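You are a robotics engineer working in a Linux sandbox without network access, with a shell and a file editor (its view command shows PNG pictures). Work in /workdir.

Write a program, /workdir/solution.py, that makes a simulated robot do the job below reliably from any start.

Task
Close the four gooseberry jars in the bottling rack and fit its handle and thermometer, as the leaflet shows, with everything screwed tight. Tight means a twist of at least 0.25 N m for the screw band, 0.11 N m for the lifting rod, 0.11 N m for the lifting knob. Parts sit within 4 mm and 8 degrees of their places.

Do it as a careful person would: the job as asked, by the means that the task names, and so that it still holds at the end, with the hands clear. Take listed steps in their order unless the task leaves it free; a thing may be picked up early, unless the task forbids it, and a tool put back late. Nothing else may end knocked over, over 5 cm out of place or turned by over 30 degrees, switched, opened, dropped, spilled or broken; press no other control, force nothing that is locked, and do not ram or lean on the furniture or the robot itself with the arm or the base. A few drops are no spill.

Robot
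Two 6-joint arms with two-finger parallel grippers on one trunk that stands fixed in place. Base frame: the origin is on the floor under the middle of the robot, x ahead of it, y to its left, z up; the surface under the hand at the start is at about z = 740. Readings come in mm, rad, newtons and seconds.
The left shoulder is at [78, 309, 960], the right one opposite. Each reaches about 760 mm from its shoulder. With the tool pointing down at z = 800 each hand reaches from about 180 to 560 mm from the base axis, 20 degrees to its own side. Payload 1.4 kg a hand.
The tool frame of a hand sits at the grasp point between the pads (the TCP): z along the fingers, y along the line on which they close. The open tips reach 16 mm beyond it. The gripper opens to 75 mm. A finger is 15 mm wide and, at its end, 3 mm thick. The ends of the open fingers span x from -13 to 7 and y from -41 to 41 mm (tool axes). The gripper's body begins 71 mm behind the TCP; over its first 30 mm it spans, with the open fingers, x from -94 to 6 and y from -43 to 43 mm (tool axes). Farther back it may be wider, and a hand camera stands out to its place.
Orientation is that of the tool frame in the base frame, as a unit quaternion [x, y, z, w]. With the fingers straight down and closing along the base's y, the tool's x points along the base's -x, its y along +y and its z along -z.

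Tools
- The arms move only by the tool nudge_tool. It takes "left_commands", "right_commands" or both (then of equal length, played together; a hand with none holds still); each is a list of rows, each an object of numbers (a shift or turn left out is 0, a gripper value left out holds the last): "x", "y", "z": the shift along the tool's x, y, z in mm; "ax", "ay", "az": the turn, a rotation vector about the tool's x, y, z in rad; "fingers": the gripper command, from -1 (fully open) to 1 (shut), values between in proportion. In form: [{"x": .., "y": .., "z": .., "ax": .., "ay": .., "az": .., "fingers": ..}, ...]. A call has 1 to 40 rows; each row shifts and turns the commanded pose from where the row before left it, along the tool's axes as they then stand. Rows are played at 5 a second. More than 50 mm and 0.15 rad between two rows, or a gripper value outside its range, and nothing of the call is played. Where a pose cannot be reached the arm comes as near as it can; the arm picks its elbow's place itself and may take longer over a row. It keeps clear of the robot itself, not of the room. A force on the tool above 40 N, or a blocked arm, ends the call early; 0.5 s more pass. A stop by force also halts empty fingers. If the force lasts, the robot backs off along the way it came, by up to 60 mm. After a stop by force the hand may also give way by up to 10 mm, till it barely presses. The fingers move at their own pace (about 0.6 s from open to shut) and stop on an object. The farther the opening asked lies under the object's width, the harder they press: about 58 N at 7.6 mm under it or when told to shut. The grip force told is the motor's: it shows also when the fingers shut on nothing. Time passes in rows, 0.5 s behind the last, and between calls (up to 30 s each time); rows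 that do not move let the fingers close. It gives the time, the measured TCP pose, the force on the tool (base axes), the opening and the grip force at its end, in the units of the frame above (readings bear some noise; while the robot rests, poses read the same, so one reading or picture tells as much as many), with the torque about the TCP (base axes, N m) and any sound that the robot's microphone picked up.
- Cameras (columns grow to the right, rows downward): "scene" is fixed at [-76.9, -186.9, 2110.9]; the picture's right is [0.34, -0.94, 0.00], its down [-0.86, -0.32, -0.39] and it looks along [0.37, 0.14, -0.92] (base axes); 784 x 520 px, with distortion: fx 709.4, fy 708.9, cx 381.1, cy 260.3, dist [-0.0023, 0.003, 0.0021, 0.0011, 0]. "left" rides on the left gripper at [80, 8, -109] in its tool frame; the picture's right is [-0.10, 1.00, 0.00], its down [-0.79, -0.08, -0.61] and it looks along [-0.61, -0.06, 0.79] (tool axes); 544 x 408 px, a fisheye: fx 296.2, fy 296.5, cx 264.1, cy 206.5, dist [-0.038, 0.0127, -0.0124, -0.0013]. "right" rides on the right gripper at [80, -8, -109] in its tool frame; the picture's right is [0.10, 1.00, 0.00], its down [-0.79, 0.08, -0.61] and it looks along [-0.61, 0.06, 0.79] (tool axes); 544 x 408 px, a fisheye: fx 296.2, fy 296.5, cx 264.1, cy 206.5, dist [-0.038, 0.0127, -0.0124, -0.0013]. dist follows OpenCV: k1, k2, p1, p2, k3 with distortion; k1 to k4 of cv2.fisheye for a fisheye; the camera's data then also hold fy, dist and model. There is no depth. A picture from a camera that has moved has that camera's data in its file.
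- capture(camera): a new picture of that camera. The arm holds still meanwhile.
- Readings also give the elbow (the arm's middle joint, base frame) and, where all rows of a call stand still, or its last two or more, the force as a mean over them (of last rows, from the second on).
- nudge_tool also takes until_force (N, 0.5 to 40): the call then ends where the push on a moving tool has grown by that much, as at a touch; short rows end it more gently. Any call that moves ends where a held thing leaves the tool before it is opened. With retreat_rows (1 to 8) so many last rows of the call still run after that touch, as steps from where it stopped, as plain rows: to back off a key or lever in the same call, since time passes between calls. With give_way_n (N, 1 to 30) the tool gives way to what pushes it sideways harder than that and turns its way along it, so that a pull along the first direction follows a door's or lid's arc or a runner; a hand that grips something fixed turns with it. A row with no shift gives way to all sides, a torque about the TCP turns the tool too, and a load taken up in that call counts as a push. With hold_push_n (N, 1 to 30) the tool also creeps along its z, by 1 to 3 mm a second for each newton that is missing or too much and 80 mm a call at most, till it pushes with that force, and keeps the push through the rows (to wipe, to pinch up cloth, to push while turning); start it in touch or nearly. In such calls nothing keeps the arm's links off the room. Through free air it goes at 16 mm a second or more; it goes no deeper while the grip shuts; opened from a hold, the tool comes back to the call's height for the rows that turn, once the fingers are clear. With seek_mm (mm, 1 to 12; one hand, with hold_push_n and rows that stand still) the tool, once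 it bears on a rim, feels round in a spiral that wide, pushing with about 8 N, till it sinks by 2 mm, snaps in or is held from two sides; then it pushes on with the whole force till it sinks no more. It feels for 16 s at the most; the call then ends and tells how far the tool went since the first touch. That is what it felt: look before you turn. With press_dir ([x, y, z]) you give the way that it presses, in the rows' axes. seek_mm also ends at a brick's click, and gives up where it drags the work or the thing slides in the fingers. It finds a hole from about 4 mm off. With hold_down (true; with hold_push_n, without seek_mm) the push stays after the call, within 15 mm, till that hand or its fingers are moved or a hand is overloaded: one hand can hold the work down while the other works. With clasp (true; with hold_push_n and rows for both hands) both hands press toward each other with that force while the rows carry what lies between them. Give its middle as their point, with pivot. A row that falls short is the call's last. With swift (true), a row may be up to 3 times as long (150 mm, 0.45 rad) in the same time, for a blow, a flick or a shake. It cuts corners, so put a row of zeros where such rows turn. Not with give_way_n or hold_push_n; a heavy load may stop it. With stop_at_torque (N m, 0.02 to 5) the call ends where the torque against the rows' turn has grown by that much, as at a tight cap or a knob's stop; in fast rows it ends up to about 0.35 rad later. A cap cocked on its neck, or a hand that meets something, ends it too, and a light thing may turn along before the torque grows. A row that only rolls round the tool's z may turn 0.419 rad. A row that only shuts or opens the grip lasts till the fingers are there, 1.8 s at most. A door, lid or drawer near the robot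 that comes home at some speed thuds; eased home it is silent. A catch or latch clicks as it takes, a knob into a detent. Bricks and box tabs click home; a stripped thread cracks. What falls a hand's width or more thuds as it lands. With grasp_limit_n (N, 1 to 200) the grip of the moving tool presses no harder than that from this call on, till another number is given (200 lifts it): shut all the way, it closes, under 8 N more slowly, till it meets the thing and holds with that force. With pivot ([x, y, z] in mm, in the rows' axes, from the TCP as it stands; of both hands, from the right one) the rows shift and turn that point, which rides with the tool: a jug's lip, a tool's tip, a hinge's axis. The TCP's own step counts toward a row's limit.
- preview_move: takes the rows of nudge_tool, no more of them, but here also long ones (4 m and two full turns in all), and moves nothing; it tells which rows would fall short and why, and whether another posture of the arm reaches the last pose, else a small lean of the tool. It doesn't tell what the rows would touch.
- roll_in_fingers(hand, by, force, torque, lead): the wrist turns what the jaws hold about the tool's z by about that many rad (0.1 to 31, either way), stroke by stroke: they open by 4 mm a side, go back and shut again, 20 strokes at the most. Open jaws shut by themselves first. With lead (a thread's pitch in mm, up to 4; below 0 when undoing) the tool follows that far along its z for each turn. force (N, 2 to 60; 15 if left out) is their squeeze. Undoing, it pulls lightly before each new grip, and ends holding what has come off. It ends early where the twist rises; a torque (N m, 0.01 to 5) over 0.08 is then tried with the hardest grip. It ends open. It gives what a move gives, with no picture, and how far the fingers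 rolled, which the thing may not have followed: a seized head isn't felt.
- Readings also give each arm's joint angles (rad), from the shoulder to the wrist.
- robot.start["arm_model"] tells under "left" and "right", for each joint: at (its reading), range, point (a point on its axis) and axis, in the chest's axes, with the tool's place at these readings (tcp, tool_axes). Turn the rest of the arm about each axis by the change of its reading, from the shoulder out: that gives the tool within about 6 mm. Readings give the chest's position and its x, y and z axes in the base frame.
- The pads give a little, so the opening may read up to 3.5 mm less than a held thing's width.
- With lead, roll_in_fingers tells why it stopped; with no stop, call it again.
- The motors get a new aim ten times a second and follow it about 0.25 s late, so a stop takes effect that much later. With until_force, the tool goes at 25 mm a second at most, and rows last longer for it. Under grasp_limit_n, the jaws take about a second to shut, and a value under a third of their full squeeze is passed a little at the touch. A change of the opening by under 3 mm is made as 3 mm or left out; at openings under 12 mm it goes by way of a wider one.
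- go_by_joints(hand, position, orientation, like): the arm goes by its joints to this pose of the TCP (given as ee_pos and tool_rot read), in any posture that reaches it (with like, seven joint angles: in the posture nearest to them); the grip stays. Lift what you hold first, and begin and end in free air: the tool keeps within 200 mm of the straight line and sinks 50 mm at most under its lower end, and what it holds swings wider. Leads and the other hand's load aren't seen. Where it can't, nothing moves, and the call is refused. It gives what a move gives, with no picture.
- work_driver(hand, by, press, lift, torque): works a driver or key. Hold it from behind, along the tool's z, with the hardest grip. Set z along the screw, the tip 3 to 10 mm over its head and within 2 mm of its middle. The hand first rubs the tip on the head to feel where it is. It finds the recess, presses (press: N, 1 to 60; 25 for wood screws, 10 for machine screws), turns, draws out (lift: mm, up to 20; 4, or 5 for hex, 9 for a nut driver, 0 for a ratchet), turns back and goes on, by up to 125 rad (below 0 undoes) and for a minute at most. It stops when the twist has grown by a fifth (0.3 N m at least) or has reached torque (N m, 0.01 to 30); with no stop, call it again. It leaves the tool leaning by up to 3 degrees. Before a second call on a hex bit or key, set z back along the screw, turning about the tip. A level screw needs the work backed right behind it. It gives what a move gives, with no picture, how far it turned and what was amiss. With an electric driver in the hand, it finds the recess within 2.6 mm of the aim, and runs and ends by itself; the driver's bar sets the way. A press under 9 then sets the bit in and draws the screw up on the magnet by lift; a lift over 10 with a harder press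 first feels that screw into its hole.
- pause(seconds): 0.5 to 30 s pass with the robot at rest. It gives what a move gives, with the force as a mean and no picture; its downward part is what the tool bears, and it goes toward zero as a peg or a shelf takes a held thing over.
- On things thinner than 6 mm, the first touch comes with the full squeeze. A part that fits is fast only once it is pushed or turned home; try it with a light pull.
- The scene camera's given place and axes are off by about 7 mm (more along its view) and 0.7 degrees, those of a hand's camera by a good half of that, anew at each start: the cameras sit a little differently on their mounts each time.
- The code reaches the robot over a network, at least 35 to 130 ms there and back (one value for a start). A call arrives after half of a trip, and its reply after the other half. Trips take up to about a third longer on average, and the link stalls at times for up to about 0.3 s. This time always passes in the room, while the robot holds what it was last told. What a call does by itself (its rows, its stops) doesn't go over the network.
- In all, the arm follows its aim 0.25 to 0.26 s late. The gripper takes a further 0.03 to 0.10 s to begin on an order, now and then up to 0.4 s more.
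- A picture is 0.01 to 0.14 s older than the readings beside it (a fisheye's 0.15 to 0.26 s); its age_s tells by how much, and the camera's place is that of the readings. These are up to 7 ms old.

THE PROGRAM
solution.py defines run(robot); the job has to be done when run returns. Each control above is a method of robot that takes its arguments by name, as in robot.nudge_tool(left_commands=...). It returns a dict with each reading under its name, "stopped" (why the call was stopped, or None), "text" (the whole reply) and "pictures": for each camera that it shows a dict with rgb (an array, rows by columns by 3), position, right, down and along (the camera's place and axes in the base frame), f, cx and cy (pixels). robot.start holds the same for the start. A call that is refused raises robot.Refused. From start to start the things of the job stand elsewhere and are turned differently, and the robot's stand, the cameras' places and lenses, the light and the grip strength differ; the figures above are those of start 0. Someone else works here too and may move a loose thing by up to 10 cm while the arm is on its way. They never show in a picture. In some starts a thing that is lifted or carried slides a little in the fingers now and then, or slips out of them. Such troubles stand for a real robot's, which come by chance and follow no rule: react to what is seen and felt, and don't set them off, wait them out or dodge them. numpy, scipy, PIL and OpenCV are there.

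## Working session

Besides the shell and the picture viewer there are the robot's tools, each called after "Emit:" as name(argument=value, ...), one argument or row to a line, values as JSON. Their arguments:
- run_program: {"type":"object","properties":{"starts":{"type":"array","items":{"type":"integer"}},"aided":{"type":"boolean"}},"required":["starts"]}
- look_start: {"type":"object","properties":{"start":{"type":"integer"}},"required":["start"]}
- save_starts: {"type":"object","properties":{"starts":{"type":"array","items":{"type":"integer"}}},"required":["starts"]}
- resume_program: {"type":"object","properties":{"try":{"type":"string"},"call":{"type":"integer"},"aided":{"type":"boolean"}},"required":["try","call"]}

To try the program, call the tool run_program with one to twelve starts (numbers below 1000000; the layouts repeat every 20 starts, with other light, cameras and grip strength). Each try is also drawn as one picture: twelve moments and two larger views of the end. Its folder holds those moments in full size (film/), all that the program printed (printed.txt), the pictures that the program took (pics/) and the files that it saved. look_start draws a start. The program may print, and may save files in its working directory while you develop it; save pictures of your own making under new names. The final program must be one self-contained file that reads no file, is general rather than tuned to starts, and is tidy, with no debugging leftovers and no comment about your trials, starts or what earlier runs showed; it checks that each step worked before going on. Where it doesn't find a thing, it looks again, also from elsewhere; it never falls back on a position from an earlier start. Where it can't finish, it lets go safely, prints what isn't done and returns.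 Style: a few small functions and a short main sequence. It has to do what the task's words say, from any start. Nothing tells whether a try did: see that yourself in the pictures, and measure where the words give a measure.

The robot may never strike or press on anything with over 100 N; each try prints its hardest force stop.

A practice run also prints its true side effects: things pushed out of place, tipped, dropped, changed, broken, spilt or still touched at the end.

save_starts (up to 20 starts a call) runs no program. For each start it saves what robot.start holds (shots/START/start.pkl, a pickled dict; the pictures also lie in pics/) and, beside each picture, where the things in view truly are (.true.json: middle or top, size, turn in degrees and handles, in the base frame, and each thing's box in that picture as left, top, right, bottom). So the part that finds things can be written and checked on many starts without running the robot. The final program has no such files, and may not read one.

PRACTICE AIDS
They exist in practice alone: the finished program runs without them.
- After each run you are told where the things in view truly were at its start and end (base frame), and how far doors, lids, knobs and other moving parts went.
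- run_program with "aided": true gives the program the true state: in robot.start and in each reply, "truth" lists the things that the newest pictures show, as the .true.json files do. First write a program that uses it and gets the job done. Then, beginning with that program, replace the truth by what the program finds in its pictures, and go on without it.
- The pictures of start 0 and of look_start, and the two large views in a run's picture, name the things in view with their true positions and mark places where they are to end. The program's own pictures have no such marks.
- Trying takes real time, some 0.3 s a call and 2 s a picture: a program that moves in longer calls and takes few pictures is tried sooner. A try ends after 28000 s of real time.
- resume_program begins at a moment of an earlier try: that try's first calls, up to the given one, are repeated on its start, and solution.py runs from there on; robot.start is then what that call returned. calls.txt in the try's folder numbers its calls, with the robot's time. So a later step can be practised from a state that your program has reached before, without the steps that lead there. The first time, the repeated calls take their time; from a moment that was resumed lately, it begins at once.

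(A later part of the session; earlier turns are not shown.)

```bash
cd /workdir; cat src/a_geo.py src/b_arm.py src/c_hand.py
```

```text
import copy
import functools
import itertools

import cv2
import numpy as np
from scipy.ndimage import maximum_filter
from scipy.optimize import least_squares
from scipy.spatial.transform import Rotation

TABLE = 740.0
BOARD = TABLE + 10
PUCK_TOP = BOARD + 12
UP = np.array([0.0, 0.0, 1.0])


class Trouble(Exception):
    """A step did not work."""


# ---------------------------------------------------------------- geometry

def unit(v):
    return v / (np.linalg.norm(v, axis=-1, keepdims=True) + 1e-12)


def turn(vector):
    """Rotation matrix of a rotation vector."""
    return cv2.Rodrigues(np.asarray(vector, float))[0]


def turn_of(matrix):
    """Rotation vector of a rotation matrix."""
    return Rotation.from_matrix(matrix[:3, :3]).as_rotvec()


def frame(place=(0, 0, 0), axes=np.eye(3)):
    """One pose or many, from places and axes."""
    pose = np.zeros(np.broadcast_shapes(np.shape(place)[:-1], np.shape(axes)[:-2]) + (4, 4))
    pose[..., :3, :3], pose[..., :3, 3], pose[..., 3, 3] = axes, place, 1
    return pose


def spin(degrees):
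    return turn([0, 0, np.radians(degrees)])


def carry(pose, points):
    return np.asarray(points, float) @ pose[:3, :3].T + pose[:3, 3]


def inverse(pose):
    return frame(-pose[:3, :3].T @ pose[:3, 3], pose[:3, :3].T)


def shifted(pose, by):
    return frame(pose[..., :3, 3] + by, pose[..., :3, :3])


def nudged(pose, step):
    """The pose shifted by step[:3] and turned about itself by step[3:], in base axes."""
    return frame(pose[:3, 3] + step[:3], turn(step[3:]) @ pose[:3, :3])


def gap(a, b):
    """The step that takes pose a to pose b."""
    return np.r_[b[:3, 3] - a[:3, 3], turn_of(b[:3, :3] @ a[:3, :3].T)]


def squared(axes):
    u, _, vt = np.linalg.svd(np.asarray(axes, float))
    return u @ vt


def heading(pose):
    return np.degrees(np.arctan2(pose[1, 0], pose[0, 0]))


def lean(pose):
    return np.degrees(np.arccos(np.clip(pose[2, 2], -1, 1)))


def wrapped(degrees, period=360):
    return (degrees + period / 2) % period - period / 2


def pointing(yaw, pitch=0.0):
    """Tool axes: fingers down, tipped forward by pitch, the whole turned by yaw (degrees)."""
    return spin(yaw) @ turn([0, -np.radians(pitch), 0]) @ np.diag([-1.0, 1.0, -1.0])


def compass(count, offset=0.0):
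    """Level unit vectors all round."""
    angles = np.radians(offset) + np.arange(count) * 2 * np.pi / count
    return np.c_[np.cos(angles), np.sin(angles), np.zeros(count)]


# ---------------------------------------------------------------- arms

JOINTS = [0, 1, 3, 4, 5, 6]
PLAY = np.radians([0.14, 0.02, 0.02, 0.02, 0.05, 0.02])
DRAG = np.array([1.5, 4, 2, 1.5, 1.5, 1.5]) * 1e-3
STILL = np.array([1.2, 1.5, 2.5, 4, 4, 4]) * 1e-3
ROW_KEYS = ("x", "y", "z", "ax", "ay", "az")
OPEN = 75.0
STRAIGHT, BENT = 0.48, 0.87  # the elbow's limit, and the angle under which the hand swings on after a move

# A chain's errors: joint offsets, the camera's seat, the joints' give under weight, a shift of the whole.
ERROR_MEAN = np.r_[np.radians([0, -1.35, 0, 0, 0, 0]), np.zeros(6), np.radians([0.08, 0.09, 0.52, 0.62]), np.zeros(3)]
ERROR_SPREAD = np.r_[np.radians([0.6, 0.6, 0.6, 3, 2, 2.7]), [0.3] * 3, np.radians([0.22] * 3),
                     np.radians([0.02, 0.03, 0.06, 0.08]), [6.0] * 3]
TIPS = np.array([3.0, 0, 10])


def turns(axis, angles):
    """Rotation matrices about one axis."""
    cross = np.cross(np.eye(3), axis)
    angles = np.asarray(angles)[..., None, None]
    return np.eye(3) + np.sin(angles) * cross + (1 - np.cos(angles)) * (cross @ cross)


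def angle_about(axis, a, b):
    return np.arctan2(np.cross(a, b) @ axis, (a * b).sum(-1) - (a @ axis) * (b @ axis))


def apply(matrices, vectors):
    return (matrices @ vectors[..., None])[..., 0]


class Chain:
    """An arm's kinematics, as read and as they truly are."""

    def __init__(self, start, side):
        model, chest = start["arm_model"][side], np.array(start["chest position"])
        self.rest = np.array(model["at"])[JOINTS]
        self.low, self.high = np.array(model["range"])[JOINTS].T
        self.low[2] = STRAIGHT
        self.points = np.array(model["point"])[JOINTS] + chest
        self.axes = unit(np.array(model["axis"])[JOINTS])
        self.tool = frame(model["tcp"] + chest, squared(np.transpose(model["tool_axes"])))
        self.seat = self.mount = inverse(self.tool) @ camera_pose(start["pictures"][side])
        self.wrist = self.points[4] + self.axes[4] * ((self.points[5] - self.points[4]) @ self.axes[4])
        self.errors = ERROR_MEAN.copy()

    def links(self, angles):
        """Tool poses, and each joint's place and axis, for one or many postures."""
        axes, origin = np.eye(3), np.zeros(3)
        places, lines = [], []
        for j, (point, axis) in enumerate(zip(self.points, self.axes)):
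            place = origin + axes @ point
            axes = axes @ turns(axis, angles[..., j] - self.rest[j])
            origin = place - axes @ point
            places.append(origin + axes @ point)
            lines.append(axes @ axis)
        return frame(origin, axes) @ self.tool, np.stack(places, -2), np.stack(lines, -2)

    def solve(self, poses):
        """Joint angles for one or many tool poses, and how far they keep from their ends (below 0: out of reach)."""
        moved = poses @ inverse(self.tool)
        base, shoulder, elbow, hinge = self.points[:4]
        first, side, fifth, sixth = self.axes[[0, 1, 4, 5]]
        wrist = apply(moved[..., :3, :3], self.wrist) + moved[..., :3, 3]
        swing = angle_about(first, self.wrist - base, wrist - base)
        back = turns(first, -swing)
        wrist, axes = apply(back, wrist - base) + base, back @ moved[..., :3, :3]
        sway = np.arcsin(np.clip((axes @ sixth) @ side, -1, 1)) - np.arcsin(sixth @ side)
        sway = sway * np.sign(np.cross(fifth, sixth) @ side)
        pitch = angle_about(side, turns(fifth, sway) @ sixth, axes @ sixth)
        roll = angle_about(sixth, fifth, (turns(fifth, -sway) @ turns(side, -pitch) @ axes) @ fifth)
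        span = wrist - turns(side, pitch) @ (self.wrist - hinge) - shoulder
        upper, fore = elbow - shoulder, hinge - elbow
        cosine = ((span * span).sum(-1) - upper @ upper - fore @ fore) / (2 * np.sqrt((upper @ upper) * (fore @ fore)))
        bend = np.arccos(np.clip(cosine, -1, 1)) - angle_about(side, upper, fore)
        lift = angle_about(side, upper + turns(side, bend) @ fore, span)
        angles = self.rest + np.stack([swing, lift, bend, pitch - lift - bend, sway, roll], -1)
        angles = wrapped(angles - (self.low + self.high) / 2, 2 * np.pi) + (self.low + self.high) / 2
        return angles, np.minimum(angles - self.low, self.high - angles).min(-1)

    def twist(self, angles, errors):
        """How far the joints truly stand from their readings."""
        tool, places, lines = self.links(angles)
        centres = np.concatenate([(places[..., 1:3, :] + places[..., 2:4, :]) / 2, places[..., 4:, :],
                                  (tool @ [-40, 0, -110, 1])[..., None, :3]], -2)
        weights = np.array([15, 14, 4.5, 4, 8]) * 1e-3
        twist = np.zeros(angles.shape) + errors[:6]
        for j in range(1, 5):
            lever = weights[j - 1:] @ (centres[..., j - 1:, :] - places[..., j:j + 1, :])
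            twist[..., j] += errors[11 + j] * (np.cross(UP, lever) * lines[..., j, :]).sum(-1)
        return twist

    def shift(self, errors):
        """The readings are about right where the hand works, whatever the joints' offsets."""
        return errors[16:] + self.tool[:3, 3] - self.links(self.rest + self.twist(self.rest, errors))[0][:3, 3]

    def true_tool(self, angles, errors=None):
        errors = self.errors if errors is None else errors
        return shifted(self.links(angles + self.twist(angles, errors))[0], self.shift(errors))

    def true_mount(self, errors=None):
        return nudged(frame(TIPS), (self.errors if errors is None else errors)[6:12]) @ shifted(self.seat, -TIPS)

    def readings_for(self, poses):
        """The joint readings at which the tool truly has these poses, and the room left to the joints' ends."""
        angles = self.solve(shifted(poses, -self.shift(self.errors)))[0]
        angles = angles - self.twist(angles, self.errors)
        reached = np.abs(self.true_tool(angles) - poses)[..., :3, 3].max(-1) < 1
        return angles, np.where(reached, self.solve(self.links(angles)[0])[1], -1)


def line(start, end, step=30.0, swing=6.0):
    """Poses along a straight move, at most step mm and swing degrees apart."""
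    whole = gap(start, end)
    count = int(max(np.linalg.norm(whole[:3]) / step, np.degrees(np.linalg.norm(whole[3:])) / swing)) + 1
    return np.array([nudged(start, whole * (i + 1) / count) for i in range(count)])


def grip_command(width):
    return float(np.clip(1 - 2 * width / OPEN, -1, 1))


class Arm:
    """One arm, moved and read in true poses. Its aim leads the joints by their sag and their drag."""

    def __init__(self, robot, side):
        self.robot, self.side, self.chain = robot, side, Chain(robot.start, side)
        self.angles, self.slack, self.sag, self.way = self.chain.rest, np.zeros(6), np.zeros(6), np.zeros(6)
        self.outward, self.tried = np.sign(self.chain.points[0, 1]), []
        self.load = self.hold = self.held = self.clamped = None
        self.note(robot.start)
        self.aim = self.read

    def note(self, reply):
        self.reply = reply
        self.width, self.force, self.torque, self.squeeze = (
            np.array(reply[f"{self.side}_{k}"]) for k in ("gripper_width", "contact_force", "ft_torque", "grasp_force"))
        self.note_pose(frame(reply[self.side + "_ee_pos"], Rotation.from_quat(reply[self.side + "_tool_rot"]).as_matrix()))

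    def note_pose(self, read):
        self.read = read
        self.pass_by(self.chain.solve(read)[0])

    def pass_by(self, angles):
        """Follow the play in the gears as the motors go to new angles."""
        self.slack = np.clip(self.slack - (angles - self.angles), -PLAY, PLAY)
        self.angles = angles

    @property
    def pose(self):
        return self.chain.true_tool(self.angles + self.slack)

    def check_grip(self):
        if abs(self.width - self.clamped) > 3:
            raise Trouble(f"the {self.load.kind.name} has slipped")

    def send(self, rows, **options):
        """Play rows; where the robot has moved the aim itself, take the aim anew from the readings."""
        self.note(self.robot.nudge_tool(**{self.side + "_commands": rows}, **options))
        halted = bool(self.reply["stopped"]) or "out of reach" in self.reply["text"]
        if halted or {"hold_push_n", "give_way_n"} & set(options):
            self.aim = self.read
        return not halted

    def rows_to(self, goals):
        rows = []
        for goal in goals:
            for pose in line(self.aim, goal, 49, 8.4):
                step = inverse(self.aim) @ pose
                rows.append(dict(zip(ROW_KEYS, np.r_[step[:3, 3], turn_of(step)].tolist())))
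                self.aim = pose
        return rows

    def follow_angles(self, postures, width=None, rest=0, **options):
        """Go through postures, a row each; False if the robot stopped short."""
        aims = []
        for last, posture in zip([self.angles + self.slack, *postures], postures):
            self.way = np.where(np.abs(posture - last) > STILL, np.sign(posture - last), self.way)
            aims.append(posture + self.sag + self.way * (DRAG + PLAY))
        elbows = np.minimum(np.vstack([self.angles, postures])[-8:, 2], BENT)
        rest += int(min(35 * np.ptp(elbows), 10)) if rest else 0
        rows = self.rows_to(self.chain.links(np.array(aims))[0]) + [{"x": 0.0} for _ in range(rest)]
        if width is not None:
            rows[0]["fingers"] = grip_command(width)
        for angles in postures[:-1] if np.abs(postures[-1] - self.angles).max() > 0.1 else ():
            self.pass_by(angles)
        return all(self.send(rows[i:i + 40], **options) for i in range(0, len(rows), 40))

    def postures(self, poses):
        angles, room = self.chain.readings_for(np.asarray(poses))
        if room.min() < -0.02:
            raise Trouble(f"the {self.side} hand cannot reach {np.round(poses[-1][:3, 3])}")
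        return angles

    def follow(self, poses, **options):
        return self.follow_angles(self.postures(poses), **options)

    def glide(self, pose, step=30.0, **options):
        """Move in a straight line."""
        return self.follow(line(self.pose, pose, step), **options)

    def swing_path(self, start, end):
        """Postures from one to another, easing in and out."""
        poses = self.chain.links(np.linspace(start, end, 5))[0]
        steps = np.array([gap(a, b) for a, b in zip(poses, poses[1:])])
        count = int(max(np.linalg.norm(steps[:, :3], axis=1).sum() / 36, np.linalg.norm(steps[:, 3:], axis=1).sum() / 0.115)) + 2
        pace = np.minimum(np.minimum(np.arange(count) + 0.6, count - 0.4 - np.arange(count)), 1.5)
        return start + np.cumsum(pace)[:, None] / pace.sum() * (end - start)

    def swing(self, pose, **options):
        """Move by the joints."""
        return self.follow_angles(self.swing_path(self.angles, self.postures([pose])[0]), **options)

    def trim(self):
        """In free air: learn the sag from how far the joints trail their aim."""
        trail = self.chain.solve(self.aim)[0] - self.angles - self.slack - self.way * (DRAG + PLAY)
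        self.sag = np.clip((self.sag + trail) / 2, -0.06, 0.06)

    def settle(self, pose, within=0.7, tries=5):
        """Correct the aim till the hand rests at a pose in free air; small errors of the wrist are left to the big joints."""
        for _ in range(tries):
            miss = gap(self.pose, pose)
            if np.linalg.norm(miss[:3]) < within and np.linalg.norm(miss[3:]) < 0.015:
                break
            self.trim()
            now = self.angles + self.slack
            tool, places, lines = self.chain.links(now)
            sweep = np.cross(lines, tool[:3, 3] - places).T
            move = self.postures([pose])[0] - now
            spared = np.where(np.abs(move[3:]) < 0.006, move[3:], 0)
            self.follow_angles([now + move + np.r_[np.linalg.solve(sweep[:, :3], sweep[:, 3:] @ spared), -spared]], rest=1)

    def lower(self, poses):
        """Go through poses in free air and correct the aim at each: joints that are on the move follow best."""
        for pose in poses:
            self.trim()
            self.glide(pose, step=7, rest=1)
        self.trim()

    def shape(self, width=OPEN):
        """Points over the hand and what it holds."""
        return np.vstack([hand_shape(self.width), carry(self.held, self.load.kind.hull)]) if self.load else hand_shape(width)

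    def grip(self, width, **options):
        """Set the fingers and wait for them."""
        self.send([{"fingers": grip_command(width)}, {"x": 0.0}], **options)

    def wait(self, seconds):
        self.note(self.robot.pause(seconds=seconds))

    def look(self):
        picture = self.robot.capture(camera=self.side)["pictures"][self.side]
        self.note_pose(camera_pose(picture) @ inverse(self.chain.mount))
        view = View(picture, self.chain, self.angles + self.slack)
        hide_hand(view, self.width)
        return view


# ---------------------------------------------------------------- the hand's shape

# Slices of a finger: z, the x of its slanted edge, its thickness. Its straight edge is at x = 6.
FINGER = np.array([[15.5, -4.2, 2.6], [8, -11.5, 4], [0, -19, 5.4], [-11, -29, 7.4], [-20, -37.5, 11.3], [-30, -47, 15.5],
                   [-40, -60, 19.7], [-52, -92, 23], [-66, -94, 24]])


def finger_slices(width, side):
    """Corners of each slice of one finger, in the tool's frame."""
    return np.array([[[x, side * (width / 2 + y), z] for x in (6, back) for y in (0, thick)] for z, back, thick in FINGER])


def block(xs, ys, zs):
    return np.array(list(itertools.product(xs, ys, zs)), float)


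def hand_shape(width):
    """Points over the fingers, the gripper's body, the camera and the wrist, in the tool's frame."""
    fingers = np.concatenate([finger_slices(width, side) for side in (-1, 1)]).reshape(-1, 2, 2, 3)
    between = [fingers[:, 0] + share * (fingers[:, 1] - fingers[:, 0]) for share in np.linspace(0, 1, 5)]
    camera = block(*[(-15, 0, 15)] * 3) @ turn([0, -0.66, 0]).T + [80, 0, -109]
    return np.vstack([np.reshape(between, (-1, 3)), block(range(-94, 7, 20), range(-50, 51, 20), [-64]),
                      camera + [0, 8, 0], camera - [0, 8, 0], block([25, 45], [-10, 10], [-112]),
                      block([-90, -44, 0], [-42, 0, 42], [-90, -120, -160, -200, -240])])


def hand_points(poses, shape):
    return shape @ np.swapaxes(poses[..., :3, :3], -1, -2) + poses[..., None, :3, 3]


def hide(view, points, margin):
    """Take the hull of some points out of the view's free pixels."""
    hull = cv2.convexHull(np.int32(np.round(view.pixels(points))))
    cv2.fillConvexPoly(view.free, hull, 0)
    cv2.polylines(view.free, [hull], True, 0, 2 * margin)


def hide_hand(view, width):
    for side in (-1, 1):
        slices = carry(view.tool, finger_slices(width, side))
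        for index in range(len(slices) - 1):
            hide(view, slices[index:index + 2].reshape(-1, 3), 3 + index // 2)
    for y in range(-50, 50, 20):
        hide(view, carry(view.tool, block([-94, 6], [y, y + 20], [-63, -80, -100, -130])), 6)


def finger_outline(eye):
    """The open fingers' silhouette."""
    corners = np.array([[6, 16, -31.6], [6, 7.4, -11], [6, 2.6, 15.5], [6, 0, 15.5], [-4.2, 0, 15.6], [-46, 0, -30]])
    sides = [(0, 1, 0, 10), (0, 1, 0, 14), (0, 0, 1, 3), (0, -1, 0, 4), (0, -1, 0, 24)]
    edges = [segment(*(corners[i:i + 2] + [0, OPEN / 2, 0]) * mirror, np.multiply(side[:3], mirror), BRIGHT, side[3])
             for mirror in ([1, 1, 1], [1, -1, 1]) for i, side in enumerate(sides)]
    return sum(edges[1:], edges[0])


def seat_camera(chain, views):
    """Work out how the camera sits on the hand from where the fingers show in all its views."""
    view = copy.copy(views[0])
    view.rgb, view.pose, view.free = np.median([v.rgb for v in views], 0), chain.mount, np.ones_like(view.free)
    edges, shifts = finger_outline(None), block(*[range(-16, 17, 2)] * 3)
    moved, normals = view.pixels(edges.points + shifts[:, None]), edges.drawn(view, np.eye(4))[1]
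    steps = step_sizes(view.colours(moved + 2 * normals) - view.colours(moved - 2 * normals), edges.change)
    start = frame(shifts[np.tanh(steps / 40).mean(1).argmax()])
    fit = fit_pose([view], start, finger_outline, [4, 4, 4, 0.3, 0.3, 0.3], (6, 4, 3, 2, 2), pivot=view.eye)
    if fit.share < 0.5:
        raise Trouble("a camera does not see its fingers")
    chain.seat = inverse(fit.pose) @ chain.mount
```

```bash
cd /workdir; cat src/c_view.py src/e_parts.py
```

```text
# ---------------------------------------------------------------- pictures

BRIGHT = np.array([1, 1, 1.0]) / 3
WARM = np.array([1, 0, -1.0]) / 2


def camera_pose(picture):
    return frame(picture["position"], squared(np.transpose([picture[k] for k in ("right", "down", "along")])))


class View:
    """A hand camera's picture with its lens, its pose and the pixels that the hand leaves free."""

    def __init__(self, picture, chain, angles):
        self.chain, self.angles, self.dist = chain, angles, picture["dist"]
        self.focal = np.array([picture["f"], picture["fy"]])
        self.centre = np.array([picture["cx"], picture["cy"]])
        self.rgb = cv2.GaussianBlur(np.float32(picture["rgb"]), (0, 0), 0.6)
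        rows, columns = np.indices(self.rgb.shape[:2])
        self.free = np.uint8(np.hypot(columns - self.centre[0], rows - self.centre[1]) < 0.98 * self.focal[0])
        self.place()

    def place(self):
        """Take the pose from the arm's errors as they are known now."""
        self.tool = self.chain.true_tool(self.angles)
        self.pose = self.tool @ self.chain.true_mount()

    @property
    def eye(self):
        return self.pose[:3, 3]

    def grain(self):
        return grain(self.rgb, 1) * self.free[..., None]

    def green(self):
        return cv2.GaussianBlur(np.float32(greenness(self, np.indices(self.free.shape)[::-1].transpose(1, 2, 0))), (0, 0), 1.5) * self.free

    def bend(self, angle):
        """The fisheye's factor on an angle."""
        return np.polyval([*self.dist[::-1], 1], angle * angle)

    def pixels(self, points):
        local = (np.asarray(points, float) - self.eye) @ self.pose[:3, :3]
        off = np.hypot(local[..., 0], local[..., 1]) + 1e-9
        angle = np.minimum(np.arctan2(off, local[..., 2]), 1.3)
        return local[..., :2] * (angle * self.bend(angle) / off)[..., None] * self.focal + self.centre

    def rays(self, pixels):
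        flat = (np.asarray(pixels, float) - self.centre) / self.focal
        angle = seen = np.linalg.norm(flat, axis=-1, keepdims=True)
        for _ in range(8):
            angle = np.minimum(seen / self.bend(angle), 1.3)
        return np.concatenate([unit(flat) * np.sin(angle), np.cos(angle)], -1) @ self.pose[:3, :3].T

    def ground(self, pixels, height):
        rays = self.rays(pixels)
        return self.eye + rays * (height - self.eye[2]) / rays[..., 2:]

    def shows(self, pixels):
        return sample(self.free, pixels, cv2.INTER_NEAREST) > 0

    def colours(self, pixels):
        return sample(self.rgb, pixels)


def sample(image, pixels, method=cv2.INTER_LINEAR):
    pixels = np.float32(pixels)
    flat = pixels.reshape(-1, 2)
    grid = np.resize(flat, (len(flat) // 1024 + 1, 1024, 2))
    values = cv2.remap(image, grid, None, method).reshape(-1, *image.shape[2:])
    return values[:len(flat)].reshape(pixels.shape[:-1] + image.shape[2:])


class Edges:
    """Points on a thing's visible edges, in its own frame.

    Each has the edge's direction, a direction that leads across it, and the change of colour that way
    (zeros where any change will do)."""

    def __init__(self, points, along, across, change):
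        self.points = np.reshape(points, (-1, 3)).astype(float)
        self.along, self.across, self.change = (np.broadcast_to(a, self.points.shape) for a in (along, across, change))

    def fields(self):
        return self.points, self.along, self.across, self.change

    def __getitem__(self, chosen):
        return Edges(*(a[chosen] for a in self.fields()))

    def __add__(self, other):
        return Edges(*(np.vstack(pair) for pair in zip(self.fields(), other.fields())))

    def moved(self, by):
        return Edges(self.points + by, *self.fields()[1:])

    def drawn(self, view, pose):
        """Pixels and unit normals in a view."""
        pixels, along, across = view.pixels(carry(pose, [self.points, self.points + 0.3 * self.along,
                                                         self.points + 0.3 * self.across]))
        normals = unit((along - pixels)[:, ::-1] * [1, -1])
        return pixels, normals * np.where(((across - pixels) * normals).sum(1) < 0, -1, 1)[:, None]


def segment(start, end, across, change, count):
    shares = (np.arange(count)[:, None] + 0.5) / count
    return Edges(start + shares * (end - start), unit(end - start), across, change)


def step_sizes(steps, change):
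    """How much of the expected change there is in some steps of colour."""
    return np.where(change.any(-1), np.einsum("...i,...i", steps, change), np.sqrt(np.einsum("...i,...i", steps, steps) / 3))


def steps_across(view, pixels, normals, change, reach):
    """For each edge point, the size of the colour step at half-pixel offsets along its normal."""
    offsets = np.arange(-reach - 1, reach + 1.01, 0.5)
    line = pixels[:, None] + offsets[:, None] * normals[:, None]
    sideways = (normals[:, ::-1] * [1, -1])[:, None]
    profile = sum(view.colours(line + k * sideways) for k in (-1, 0, 1)) / 3
    sizes = step_sizes(profile[:, 2:] - profile[:, :-2], change[:, None])
    return offsets[1:-1], sizes * view.shows(line[:, 1:-1])


def find_edges(view, pose, edges, reach):
    """The edges that the view can show, where it has them, their normals and their strength."""
    pixels, normals = edges.drawn(view, pose)
    shown = view.shows(pixels)
    edges, pixels, normals = edges[shown], pixels[shown], normals[shown]
    offsets, sizes = steps_across(view, pixels, normals, edges.change, reach)
    left, middle, right = sizes[:, :-2], sizes[:, 1:-1], sizes[:, 2:]
    peaks = middle * ((middle >= left) & (middle >= right))
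    best = np.argmax(np.sqrt(np.maximum(peaks, 0)) * np.exp(-0.5 * (offsets[1:-1] / reach) ** 2), 1)
    a, b, c, strength = (v[np.arange(len(best)), best] for v in (left, middle, right, peaks))
    offset = offsets[best + 1] + 0.5 * np.clip(0.5 * (a - c) / np.minimum(a - 2 * b + c, -1e-6), -1, 1)
    return edges, pixels + offset[:, None] * normals, normals, np.clip((strength - 1.5) / 4, 0, 1)


class Fit:
    """A pose fitted to edges, with the share of them that it meets and its information matrix."""

    def __init__(self, pose, share, count, information):
        self.pose, self.share, self.count, self.information = pose, share, count, information


def fit_pose(views, pose, outline, spread, reaches=(6, 4, 3, 2, 2), pivot=(0, 0, 0)):
    """Move a pose till the outline lies on the views' edges; spread is its prior about the pivot (mm and degrees, base axes)."""
    prior = pose = pose @ frame(pivot)
    stiffness = 1 / (np.r_[spread[:3], np.radians(spread[3:])] + 1e-6) ** 2
    probes = np.diag([0.1, 0.1, 0.1, 0.002, 0.002, 0.002])
    back = inverse(frame(pivot))
    for reach in reaches:
        found = [(v, *find_edges(v, pose @ back, outline(carry(inverse(pose @ back), v.eye)), reach)) for v in views]
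        trust = np.concatenate([f[4] for f in found])

        def misses(at):
            return np.concatenate([((v.pixels(carry(at @ back, e.points)) - px) * n).sum(1) for v, e, px, n, _ in found])

        miss = misses(pose)
        slope = np.array([(misses(nudged(pose, p)) - miss) / p.sum() for p in probes])
        for _ in range(3):
            weights = trust / (1 + (miss / (0.25 * reach + 0.1)) ** 2) ** 2
            information = (slope * weights) @ slope.T
            step = np.linalg.solve(information + np.diag(stiffness), stiffness * gap(pose, prior) - slope @ (weights * miss))
            pose = nudged(pose, step)
            miss = misses(pose)
    met = trust * (np.abs(miss) < 0.8)
    return Fit(pose @ back, met.sum() / max(len(met), 1), met.sum(), information)


# ---------------------------------------------------------------- the parts' shapes

ANY = np.zeros(3)
RED = np.array([1, -1, 0.0]) / 1.4


class Kind:
    """A part as a stack of cylinders (radius, bottom, top), with its tint against wood and other marked edges.

    Above the height smooth the stack stands for a rounded shape, of which only the silhouette shows.
    It may be found with any of its leans (degrees); rests tells at which leans it may be let go, and how it then settles."""

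    def __init__(self, name, stack, **traits):
        self.name, self.stack = name, np.array(stack, float)
        self.tint, self.marks, self.smooth, self.rests = ANY, None, np.inf, {0: 0}
        vars(self).update(traits, bulk=np.array(traits.get("bulk", stack), float))
        self.hull = np.vstack([radius * compass(12) + z * UP for radius, *ends in self.bulk for z in ends])
        self.size = len(self.outline(np.array([100, 0, 200])).points)

    def crosses(self, points, rays):
        """Whether rays from points run into the stack."""
        radius, bottom, top = self.stack.T[:, :, None]
        square, half = (rays[:, :2] ** 2).sum(1) + 1e-9, (points * rays)[:, :2].sum(1)
        root = half ** 2 - square * ((points[:, :2] ** 2).sum(1) - (radius - 0.1) ** 2)
        side = (-half + np.sqrt(np.maximum(root, 0)) * [[[-1]], [[1]]]) / square
        ends = (np.array([bottom + 0.1, top - 0.1]) - points[:, 2]) / (rays[:, 2] + 1e-9)
        return (np.minimum(side[1], ends.max(0)) > np.maximum(np.maximum(side[0], ends.min(0)), 0) + 1e-6).any(0)

    def outline(self, eye):
        """The edges that show from an eye (in the part's frame)."""
        rows = []
        for radius, bottom, top in self.stack:
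            out = compass(int(radius * 1.6) + 8)
            rows += [np.hstack([radius * out + z * UP, np.cross(UP, out), out + up * UP]) for z, up in ((bottom, -1), (top, 1))]
            graze = np.arccos(min(radius / (np.hypot(*eye[:2]) + 1e-9), 1))
            for angle in np.arctan2(eye[1], eye[0]) + np.array([-graze, graze]):
                out = np.array([np.cos(angle), np.sin(angle), 0])
                rows += [np.r_[radius * out + z * UP, UP, out] for z in np.arange(bottom + 2, top - 1, 4 / np.sin(graze + 0.01))]
        points, along, across = np.split(np.vstack(rows), 3, 1)
        sight = unit(eye - points)
        outer = ~self.crosses(points, -sight)
        edges = Edges(points, along, across, -self.tint * outer[:, None])
        edges = edges[~self.crosses(points, sight) & (outer | (points[:, 2] < self.smooth))]
        return edges + self.marks(eye) if self.marks else edges


def opening(radius, height, change, side=1):
    """Marks for a hole in a part's top (side 1) or bottom (side -1)."""
    edges = circle(height * UP, radius, change, int(radius * 1.6) + 8)
    return lambda eye: edges[:None if side * (eye[2] - height) > 15 else 0]


def flats(eye):
    """Marks for the jar's six sides."""
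    edges = hexagon(0 * UP, 26, ANY) + hexagon(48 * UP, 26, ANY)
    edges = edges[facing(edges, eye) > 0]
    out = np.repeat(compass(6), 8, 0)
    corners = Edges(30 * out + np.tile(np.linspace(4, 44, 8), 6)[:, None] * UP, UP, np.cross(UP, out), ANY)
    return edges + corners[(unit(eye * [1, 1, 0]) * out).sum(1) > -0.45]


def neck(eye):
    """Marks for the jar's neck, and for its contents, which show through the glass only from the side."""
    aside, steep = unit(np.cross(UP, eye)), unit(eye - 30 * UP)[2]
    lines = [(21.8, 55, 68, 4)] + [(22.2, 4, 40, 9)] * int(abs(steep) < 0.75)
    sides = [segment(radius * out + low * UP, radius * out + high * UP, out, ANY, count)
             for radius, low, high, count in lines for out in (aside, -aside)]
    base = circle(4 * UP, 22, ANY, 40)
    return sum(sides, circle(68.8 * UP, 21.6, ANY, 44) + base[(steep < 0.6) & ((eye[2] < 0) | (base.points[:, :2] @ eye[:2] > 0))])


JAR = Kind("jar", [(22, 47.6, 48), (12.8, 48, 61.1)], tint=-RED, marks=neck, bulk=[(28, 0, 48), (21.7, 48, 73)],
           count=4, middle=30, leans=(0, 14, 90, 110), rests={0: 0, 90: 90})
RING = Kind("ring", [(21.9, 0, 3.5)], tint=RED, marks=opening(16.7, 3.5, RED), count=4, middle=2, leans=(0, 25))
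LID = Kind("lid", [(20.9, 7.3, 11.2), (11.6, 11.2, 20.8)], tint=-RED, bulk=[(12.5, 0, 7), (21.5, 7, 11), (12, 11, 22)],
           count=4, middle=12, leans=(0, 25))
BAND = Kind("band", [(25.5, 0, 19.5)], marks=opening(14.7, 20.5, BRIGHT), count=4, middle=15, leans=(0, 15))
THERMOMETER = Kind("thermometer", [(6.85, 0, 124.3), (8.1, 124.3, 141.4)], count=1, middle=133, leans=(0,),
                   rests={90: 90})
ROD = Kind("rod", [(7.9, 0, 14.5), (6, 14.5, 87), (9.85, 87, 109), (3.7, 109, 120.8)], count=1, middle=112, leans=(0,),
           rests={0: 0, 90: 90})
KNOB = Kind("knob", [(10.6, 0, 16), (18.4, 16, 28), (15, 28.3, 30), (11, 28.3, 31.6), (6, 28.3, 33)], smooth=28.1,
            marks=opening(4.2, 0, BRIGHT, -1), count=1, middle=20, leans=(0, 180, 90, 62), rests={0: 0, 90: 90, 105: 90})
KINDS = (JAR, RING, LID, BAND, THERMOMETER, ROD, KNOB)

FLATS = Kind("flats", [(22, 3, 47.5)], marks=flats)
HOLDER = Kind("holder", [(17, 0, 31)], middle=15)
PUCK = Kind("puck", [(19.5, -12, 0), (16, 0, 4)], middle=0)
POCKET = Kind("pocket", [(33, 0, RIM)], middle=14)
TUBE = Kind("sleeve", [(10, 6, 50)], marks=opening(7, 50, BRIGHT), middle=50)
STUD = Kind("stud", [(8, 6, 19.5), (3.7, 19.5, 33)], middle=33)
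```

```bash
cd /workdir; cat src/f_find.py; cat dev/hooks.py
```

```text
# ---------------------------------------------------------------- finding the parts

def doubled(directions):
    x, y = np.moveaxis(directions, -1, 0)
    return np.stack([x * x - y * y, 2 * x * y], -1)


def grain(colours, sharpness=0):
    """The direction of the edges in a picture as a doubled angle, up to 1 in size."""
    slopes = np.stack([cv2.Sobel(np.log(colours + 20), -1, 1 - k, k) / 8 for k in (0, 1)], 3)
    angles = doubled(slopes).sum(2)
    size = np.linalg.norm(angles, axis=2) + 1e-9
    return angles * ((size / maximum_filter(size, 3)) ** sharpness / (size + 0.0015))[..., None]


def hues(view, pixels):
    """How much redder and how much bluer than the view's wood some pixels are."""
    wood = view.pixels(table_grid(20, TABLE, view.eye * [0, 1, 0] + [480, 0, 0], (150, 200)))
    ratios = [np.log(view.colours(p) + 12) @ np.float32([[1, 0], [-1, -1], [0, 1]]) for p in (pixels, wood[view.shows(wood)])]
    return np.moveaxis(ratios[0] - np.median(ratios[1], 0), -1, 0) if len(ratios[1]) else np.zeros((2, *pixels.shape[:-1]))


def roundness(view, pixels):
    return grain(view.colours(pixels))


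def greenness(view, pixels):
    red, blue = hues(view, pixels)
    return (np.clip((-red - 0.45 * blue - 0.08) / 0.15, 0, 1) * (red > -0.24))[..., None]


def redness(view, pixels):
    return np.clip(hues(view, pixels)[0] - 0.4, 0, 0.5)[..., None]


def steepness(view, pixels):
    colours = cv2.GaussianBlur(np.log(view.colours(pixels) + 20), (0, 0), 2.2)
    return np.sqrt(sum(cv2.Sobel(colours, -1, 1 - k, k) ** 2 for k in (0, 1)).sum(2, keepdims=True))


def mosaic(views, cue, height):
    """A grid over the table at a height, and what the views together show of a cue there."""
    grid = table_grid(2, TABLE + height, (470, 0), (270, 680))
    total, weight = 0, 0.3
    for view in views:
        pixels = view.pixels(grid)
        trust = cv2.erode(np.float32(view.shows(pixels)), None, iterations=5 if cue is steepness else 1)
        trust = trust * (300 / np.linalg.norm(grid - view.eye, axis=2)) ** 3
        total, weight = total + trust[..., None] * cue(view, pixels), weight + trust
    return grid, total / weight[..., None]


def places(views, cue, height, inner, outer):
    """Places at a height where the views agree on a cue between two radii, the plainest first."""
    grid, shown = mosaic(views, cue, height)
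    around = table_grid(2, 0, (0, 0), (outer, outer))[..., 1::-1]
    radius = np.linalg.norm(around, axis=2, keepdims=True)
    kernel = (radius >= inner) * (radius <= outer) / (radius + 4)
    kernel = kernel / kernel.sum() * (doubled(unit(around)) if cue is roundness else 1)
    score = sum(cv2.filter2D(shown[..., k], -1, kernel[..., k]) for k in range(shown.shape[2]))
    peaks = (score == maximum_filter(score, outer + 1)) & (score > 0.01)
    return sorted(zip(score[peaks], grid[peaks]), key=lambda peak: -peak[0])[:60]


def plain_spots(views):
    """Places in front of the robot round which no edge of a board or of anything else shows."""
    grid, shown = mosaic(views, steepness, 5)
    edges = cv2.dilate(np.float32(shown), cv2.getStructuringElement(cv2.MORPH_ELLIPSE, (35, 35)))[::10, ::10]
    spots = grid[::10, ::10]
    near = (np.abs(spots[..., 0] - 420) < 150) & (np.abs(spots[..., 1]) < 480)
    return spots[near & (edges < np.percentile(edges[near], 25))]


def tint_at(views, place):
    """How much redder and bluer a place is than what lies around it."""
    rings = [place + np.vstack([r * compass(24) for r in radii]) for radii in ((7, 13, 17, 19), (36, 46, 56))]
    return np.mean([hues(v, v.pixels(rings[0])).mean(1) - np.median(hues(v, v.pixels(rings[1])), 1) for v in views], 0)


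def nearest_views(views, place, count):
    around = place + 25 * compass(6)
    showing = [view for view in views if view.shows(view.pixels(around)).sum() > 4]
    return sorted(showing, key=lambda view: np.linalg.norm(view.eye - place))[:count]


def crowding(points, normals):
    """How many edge points lie along with each one; edges that fall together in a picture count once."""
    apart = points[:, None] - points
    return np.exp(-(apart * normals).sum(2) ** 2 / 4 - (apart ** 2).sum(2) / 25).sum(1)


def rim_of(pixels, count=40):
    """Evenly spaced pixels round the hull of some others."""
    corners = cv2.convexHull(np.float32(pixels))[:, 0]
    corners = np.vstack([corners, corners[:1]])
    lengths = np.r_[0, np.cumsum(np.linalg.norm(np.diff(corners, axis=0), axis=1))]
    return np.stack([np.interp(np.arange(count) / count * lengths[-1], lengths, side) for side in corners.T], 1)


CONTENTS = [np.vstack([(radius + grown) * compass(12) + (z + grown * end) * UP for radius, z, end in ((22, 4, -1), (22, 48, 1), (13, 61, 1))])
            for grown in (-4, 4)]


def green_contrast(view, pose, moves):
    """How much greener a view is just inside the outline of a jar's contents than just outside, for some moves in pixels."""
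    inside, outside = (sample(view.green, rim_of(view.pixels(carry(pose, points))) + moves[:, :, None]).mean(2) for points in CONTENTS)
    return inside - 0.7 * outside


def slide(views, kind, pose, shifts=np.zeros((1, 3)), every=1):
    """How well the views show a part at a pose, for each of some shifts; a view may be 2 mm out."""
    total = np.zeros(len(shifts))
    for view in views:
        edges = kind.outline(carry(inverse(pose), view.eye))[::every]
        middle = carry(pose, edges.points.mean(0))
        pitch = max(view.focal[0] / np.linalg.norm(middle - view.eye), 0.8)
        moves = (view.pixels(middle + shifts) - view.pixels(middle)) / pitch
        half = np.ceil(np.abs(moves).max(0)) + 2
        grid = pitch * table_grid(1, 0, (0, 0), half)[..., :2]
        pixels, normals = edges.drawn(view, pose)
        weights = np.minimum(2.8 / crowding(pixels / pitch, normals), every) / kind.size
        scores = np.tensordot(sample(view.grain, pixels + grid[:, :, None]), doubled(normals) * weights[:, None])
        scores -= 0.12 * view.shows(pixels) @ weights
        if kind is JAR:
            scores += 0.25 * green_contrast(view, pose, grid)
        total = total + sample(np.float32(maximum_filter(scores, 3)), (moves + half)[:, ::-1])
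    return total / max(len(views), 1)


def likeness(views, kind, pose):
    return slide(views, kind, pose)[0]


def plainness(views, kind, pose):
    """How sure it is that the views show a part at a pose: its edges run the right way and lie in the right place."""
    share = fit_pose(views, pose, kind.outline, [0.3] * 6, (2,), kind.middle * UP).share
    return np.sqrt(max(likeness(views, kind, pose), 0) * share)


def attitudes(lean, lying=40):
    """Ways to stand or lie with this lean."""
    count = 1 if lean % 180 == 0 else lying if 45 < lean < 135 else 10
    return [spin(360 * i / count) @ turn([np.radians(lean), 0, 0]) for i in range(count)]


def resting(kind, axes, place, level):
    """The part's pose with its blob over a place and its lowest point on a level."""
    pose = frame(place - axes @ (kind.middle * UP), axes)
    return shifted(pose, (level - carry(pose, kind.hull)[:, 2].min()) * UP)


SHIFTS = block(np.arange(-14, 15, 2), np.arange(-14, 15, 2), np.arange(-12, 17, 2))
SMALL_SHIFTS = block(*[range(-4, 5, 2)] * 3)
STANDING = [2, 2, 0.5, 0.01, 0.01, 0.01]


def levelled(views, kind, poses):
    """Where a part nearly stands on the table, a board or a puck: its poses, fitted anew as standing there."""
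    standing = {}
    for pose, level in itertools.product(poses, (TABLE, BOARD, PUCK_TOP)[:3 if kind is RING else 2]):
        if abs(level - pose[2, 3]) < 9 and lean(pose) < 35:
            standing.setdefault(level, resting(kind, spin(heading(pose)), carry(pose, kind.middle * UP), level))
    return [fit_pose(views, pose, kind.outline, STANDING, (5, 4, 3, 2, 2)).pose for pose in standing.values()]


def best_shift(views, kind, pose, shifts):
    """The best score and pose of a part among some shifts of a pose."""
    scores = slide(views, kind, pose, shifts, 2)
    return scores.max(), shifted(pose, shifts[scores.argmax()])


def best_of(trials):
    return max(trials, key=lambda trial: trial[0])


def tipped(views, kind, pose):
    """A part's pose, tipped about its middle step by step while the views show it better."""
    best, middle = best_shift(views, kind, pose, SMALL_SHIFTS), frame(kind.bulk[-1, 2] / 2 * UP)
    for step in np.array([11, 11, 11, 5, 5]) * min(1, 70 / kind.bulk[-1, 2]):
        tips = [best[1] @ middle @ frame(axes=turn(np.radians(step) * axis)) @ inverse(middle) for axis in compass(4)]
        best = best_of([best] + [best_shift(views, kind, tip, SMALL_SHIFTS) for tip in tips])
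    return best[1]


def best_match(views, kind, poses):
    """The best score and pose of a part near any of some poses; standing level is the likeliest."""
    ranked = [pose for _, pose in sorted((best_shift(views, kind, pose, SHIFTS) for pose in poses), key=lambda trial: -trial[0])]
    leans = [round(lean(pose)) for pose in ranked]
    best = [pose for index, pose in enumerate(ranked) if index < 3 or leans[index] not in leans[:index]]
    poses = [fit_pose(views, tipped(views, kind, pose), kind.outline, [4, 4, 4, 8, 8, 8], (5, 4, 3, 2), kind.middle * UP).pose for pose in best]
    trials = [(plainness(views, kind, pose), pose) for pose in poses + levelled(views, kind, sorted(best + poses, key=lean))]
    return max(trials, key=lambda trial: trial[0] * (1.22 if lean(trial[1]) < 0.1 else 1))


def starts(kind, place, level=TABLE + 8):
    """The ways in which a part may rest at a place."""
    return [resting(kind, axes, place, level) for lean in kind.leans for axes in attitudes(lean)]


class Thing:
    def __init__(self, kind, pose):
        self.kind, self.pose, self.doubts = kind, pose, 0

    @property
    def place(self):
        return carry(self.pose, self.kind.middle * UP)

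    @property
    def top(self):
        return carry(self.pose, self.kind.hull)[:, 2].max()

    def covers(self, points):
        """How far points are outside the part (below 0: inside)."""
        local = carry(inverse(self.pose), points)[..., None, :]
        radius, bottom, top = self.kind.bulk.T
        out, over = np.hypot(local[..., 0], local[..., 1]) - radius, np.abs(local[..., 2] - (bottom + top) / 2) - (top - bottom) / 2
        return (np.hypot(np.maximum(out, 0), np.maximum(over, 0)) + np.minimum(np.maximum(out, over), 0)).min(-1)


LOW = (roundness, 24, 8, 28)
SEARCHES = {  # where to look, how many places to try, and the limits of the tint there
    RING: (LOW, 6, (0.05, -0.2), (1, 1)),
    LID: (LOW, 6, (-1, -0.12), (-0.07, 1)),
    BAND: (LOW, 7, (-0.1, -1), (1, 0.08)),
    JAR: ((greenness, 35, 0, 24), 6, (-1, -1), (0.15, 0.03)),
    THERMOMETER: ((redness, 143, 0, 10), 2, (-9, -9), (9, 9)),
    ROD: ((roundness, 118, 3, 12), 6, (-9, -9), (9, 9)),
    KNOB: (LOW, 10, (-0.08, -0.4), (0.3, 0.12))}


STANDS = {RING: (PUCK, PUCK_TOP), THERMOMETER: (HOLDER, BOARD)}


def in_rack(rack, place):
    return np.abs(carry(inverse(rack), place)[:2]).max() < 88


def find_things(views, rack, wanted, taken, ruled_out):
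    """The wanted number of each kind, as far as the views show them away from the rack, places taken and false finds."""
    maps, things = functools.cache(lambda cue: places(views, *cue)), []

    def vacant(kind, place):
        others = [other for other in things + taken if other.kind is not STANDS.get(kind, [None])[0]]
        near = [np.hypot(*(place - other.place)[:2]) < other.kind.bulk[:, 0].max() + 12 for other in others]
        near += [np.hypot(*(place - other.place)[:2]) < 12 for other in ruled_out if other.kind is kind]
        return not in_rack(rack, place) and not any(near)

    def lacking(kind):
        return sum(thing.kind is kind for thing in things) < wanted[kind]

    def accept(thing):
        if lacking(thing.kind) and vacant(thing.kind, thing.place):
            things.append(thing)

    for kind, (cue, tries, low, high) in SEARCHES.items():
        trials = []
        for strength, place in maps(cue) if wanted[kind] else []:
            near = nearest_views(views, place, 8) if vacant(kind, place) else []
            if near and np.all((low < tint_at(near, place)) & (tint_at(near, place) < high)):
                score, pose = best_match(near[:5], kind, starts(kind, place))
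                trials.append((score + strength / 2, Thing(kind, pose)))
                if score > 0.36:
                    accept(trials[-1][1])
            if len(trials) == tries or not lacking(kind):
                break
        for score, thing in sorted(trials, key=lambda trial: -trial[0]):
            if score > 0.1:
                accept(thing)
        taken = taken + [Thing(HOLDER, thing.pose) for thing in things if thing.kind is kind is THERMOMETER]
    return things
# ---- development tracing
import os,re,traceback,io
cv2.setNumThreads(1)
np.set_printoptions(precision=1,suppress=True,linewidth=200)
TAP=None;SCENE=None;LASTFIT=[]
START=int(re.search(r'start(\d+)',os.getcwd()).group(1)) if 'start' in os.getcwd() else -1
TRACE=open('trace.txt','w') if START>=0 else None
def log(*a): _print(f'{TAP.n:4d} {TAP.clock:5.0f}',*a,flush=True,file=TRACE)
import builtins;_print=builtins.print
def print(*a): log('>>>',*a)
def dg(a,b): g=gap(a,b);return f'{g[:3]}{np.degrees(g[3:])}'
def hook(f):
    name=f.__name__.rstrip('_');orig=globals()[name];globals()[name]=lambda *a,**k:f(orig,*a,**k)
_look=Arm.look
def _look2(self):
    v=_look(self);v.n=TAP.n
    TAP.put(dict(kind='view',side=self.side,pose=v.pose,tool=v.tool,angles=v.angles,width=float(self.width),errors=self.chain.errors,mount=self.chain.true_mount(),tag=traceback.extract_stack()[-2].name))
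    return v
Arm.look=_look2
_send=Arm.send
def _send2(self,rows,**o):
    r=_send(self,rows,**o);t=self.reply['text']
    extra=[l for l in t.split('\n') if 'sound' in l]
    if extra or not r and 'torque grew' not in t: log('   !',self.side,self.reply['stopped'],extra,[l[:150] for l in t.split('\n') if 'reach' in l],self.pose[:3,3])
    return r
Arm.send=_send2
def note(what,**k): TAP.put(dict(kind='note',what=what,**k))
def truth(kind,place):
    l=[t for t in TAP.truth or [] if kind.name in t['name'] and np.hypot(*(np.array(t['centre'][:2])-place[:2]))<30]
    return ' '.join(f"truth{t['centre']}{t['foot_top_z'][0]} y{t['yaw']} t{t['tilt']}" for t in l)
@hook
def fit_pose_(o,*a,**k):
    f=o(*a,**k);LASTFIT.append(f);del LASTFIT[:-10];return f
@hook
def get_bearings_(o,s):
    o(s);log('rack',s.rack[:2,3],round(heading(s.rack),1),'cpu',round(time.process_time()),' '.join(f'{t.kind.name[:3]}({t.place[0]:.0f},{t.place[1]:.0f},{lean(t.pose):.0f})' for t in s.loose))
LASTMATCH=[]
@hook
def best_match_(o,V,*a):
    r=o(V,*a);LASTMATCH[:]=[[v.n for v in V],round(float(r[0]),2),r[1][:3,3],round(lean(r[1]))];return r
@hook
def take_stock_(o,s,V):
    n=len(s.loose);o(s,V)
    if n: log('STOCK',' '.join(f'{t.kind.name[:3]}({t.place[0]:.0f},{t.place[1]:.0f},{lean(t.pose):.0f})' for t in s.loose[n:]))
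@hook
def put_down_(o,s,arm,end):
    t=arm.load;o(s,arm,end);log('  PUT DOWN',t.kind.name,t.place,f'lean {lean(t.pose):.0f}')
@hook
def inspect_(o,s,arm,t):
    p=t.place;n=TAP.n
    try: V=o(s,arm,t)
    except Trouble: note('inspect',part=t.kind.name,pose=t.pose,ok=False,views=LASTMATCH[0]);log('inspect FAIL',t.kind.name,p,LASTMATCH[1:],truth(t.kind,p));raise
    note('inspect',part=t.kind.name,pose=t.pose,ok=True,views=[v.n for v in V])
    log('inspect',t.kind.name,arm.side[0],t.pose[:3,3],f'lean {lean(t.pose):.1f} yaw {wrapped(heading(t.pose),60):.0f} moved',t.place-p,f'score {LASTMATCH[1]} elbow {V[0].angles[2]:.2f} {V[1].angles[2]:.2f}',truth(t.kind,t.place));return V
@hook
def refine_(o,V,t,*a,**k):
    p=t.pose@frame(t.kind.middle*UP);r=o(V,t,*a,**k);note('refine',part=t.kind.name,pose=t.pose,views=[v.n for v in V],by=traceback.extract_stack()[-3].name,score=r)
    log('  refine',dg(p,t.pose@frame(t.kind.middle*UP)),f'score {r:.2f} share {LASTFIT[-1].share:.2f}',truth(t.kind,t.place));return r
@hook
def reach_for_(o,s,arm,t,hold,grasp,V):
    o(s,arm,t,hold,grasp,V);log('  at',arm.side[0],f'pitch {180-lean(grasp):.0f}',dg(t.pose@grasp,arm.pose),'F',arm.force)
@hook
def let_go_(o,arm,hold):
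    if not arm.load: log('  let go w',arm.width)
    o(arm,hold)
@hook
def take_(o,s,leg,t,V):
    log('  leg',leg.arm.side[0],'hold',HOLDS[t.kind].index(leg.hold),f'cost {leg.cost:.1f} to',leg.end[:3,3]);o(s,leg,t,V)
@hook
def check_load_(o,arm,*a):
    P=frame(arm.hold.height*UP);h=arm.held
    try: v=o(arm,*a)
    except Trouble: log('  load lost w',arm.width);raise
    note('load',part=arm.load.kind.name,pose=arm.load.pose,views=[v.n],held=arm.held)
    log('  load w',arm.width,'pad',carry(arm.held,arm.hold.height*UP),dg(h@P,arm.held@P),f'share {LASTFIT[-1].share:.2f}',truth(arm.load.kind,arm.load.place));return v
@hook
def aim_at_(o,s,v,seat):
    o(s,v,seat);note('aim',part=seat.kind.name,pose=shifted(seat.base.pose,seat.shift),views=[v.n]);log('  aim',seat.pose[:3,3],seat.shift,f'share {LASTFIT[-1].share:.2f}')
PLAIN=[]
@hook
def plainness_(o,V,k,p):
    r=o(V,k,p);PLAIN[:]=[r,p,V];return r
@hook
def check_seated_(o,arm,t,*a):
    try: o(arm,t,*a)
    finally: note('seated',part=t.kind.name,pose=PLAIN[1],views=[v.n for v in PLAIN[2]],score=PLAIN[0]);log(f'  seated {PLAIN[0]:.2f}',(PLAIN[1]-t.pose)[:3,3],truth(t.kind,t.place))
_grip=Arm.grip
def _grip2(self,*a,**k):
    _grip(self,*a,**k)
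    if traceback.extract_stack()[-2].name=='centre_ring': log('  neck w',self.width)
Arm.grip=_grip2
@hook
def press_(o,arm,goal,h):
    m=gap(goal,arm.pose)[:3];r=o(arm,goal,h);log(f'   press {h:.0f} from',m,'to',gap(goal,arm.pose)[:3],'F',arm.force,'w',arm.width);return r
STROKES=[]
@hook
def stroke_(o,arm,poses,hold,tw):
    f=arm.follow;info=[]
    def follow(p,**k):
        z=arm.pose[2,3];r=f(p,**k)
        if 'stop_at_torque' in k: info.append(f'{arm.pose[2,3]-z:.1f}/{float(arm.torque[2]):.2f}')
        return r
    arm.follow=follow
    try: r=o(arm,poses,hold,tw)
    finally: del arm.follow
    STROKES.append(f"{r[0]:.0f}{'S' if r[1] else ''}:{info[0]}");return r
@hook
def tighten_(o,*a):
    del STROKES[:]
    try: return o(*a)
    finally: log('  strokes',' '.join(STROKES))
@hook
def widest_stroke_(o,*a):
    r=o(*a);log('  stroke',r[0].side[0],f'pitch {180-lean(r[1][0]):.0f} n {len(r[1])}');return r
@hook
def rack_moved_(o,s,v):
    r=o(s,v);f=LASTFIT[-1];log('  rack',dg(s.rack,f.pose),f'share {f.share:.2f} count {f.count:.0f}');return r
@hook
def find_rack_(o,s,arm):
    p=s.rack;o(s,arm);log('  RACK found',dg(p,s.rack),[round(f.share,2) for f in LASTFIT[-4:]])
class Pick(pickle.Pickler):
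    def persistent_id(s,x):
        if x is TAP: return 'tap'
        if isinstance(x,Kind): return 'kind:'+x.name
def state(s): return dict(rack=s.rack,spots=s.spots,loose=[(t.kind.name,t.pose) for t in s.loose],fixed=[(t.kind.name,t.pose) for t in s.fixed],arms={a.side:dict(errors=a.chain.errors,seat=a.chain.seat,sag=a.sag,way=a.way,slack=a.slack,aim=a.aim) for a in s.arms})
@hook
def install_(o,s,seat):
    note('state',part=seat.kind.name,**state(s));log('==',seat.kind.name,'cpu',round(time.process_time()))
    if seat.kind.name in SKIP.get(START,SKIP.get(None,())): return
    try: o(s,seat)
    except Trouble as e:
        log('FAILED',e)
        if not GO_ON: raise
SKIP={};GO_ON=True
@hook
def run_(o,robot):
    global TAP
    TAP=Tap(robot);o(TAP);log('end cpu',round(time.process_time()))
def restore(robot,run,n):
    """scene as it was at the state note of an earlier try"""
    global TAP
    L=readlog(run);d=[d for d in L if d['kind']=='note' and d['what']=='state' and d['n']==n][0]
    class R:
        start=L[0]['reply'];Refused=robot.Refused
        def __getattr__(s,k): return getattr(robot,k)
    TAP=Tap(R());s=Scene(TAP);K={k.name:k for k in globals().values() if isinstance(k,Kind)}
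    s.rack=d['rack'];s.spots=d['spots'];s.loose=[Thing(K[k],p) for k,p in d['loose']];s.fixed=[Thing(K[k],p) for k,p in d['fixed']]
    r=TAP.pause(seconds=.5)
    for a in s.arms:
        e=d['arms'][a.side];a.note(r);a.chain.errors=e['errors'];a.chain.seat=e['seat'];a.sag,a.way,a.slack,a.aim=e['sag'],e['way'],e['slack'],e['aim']
    return s
```

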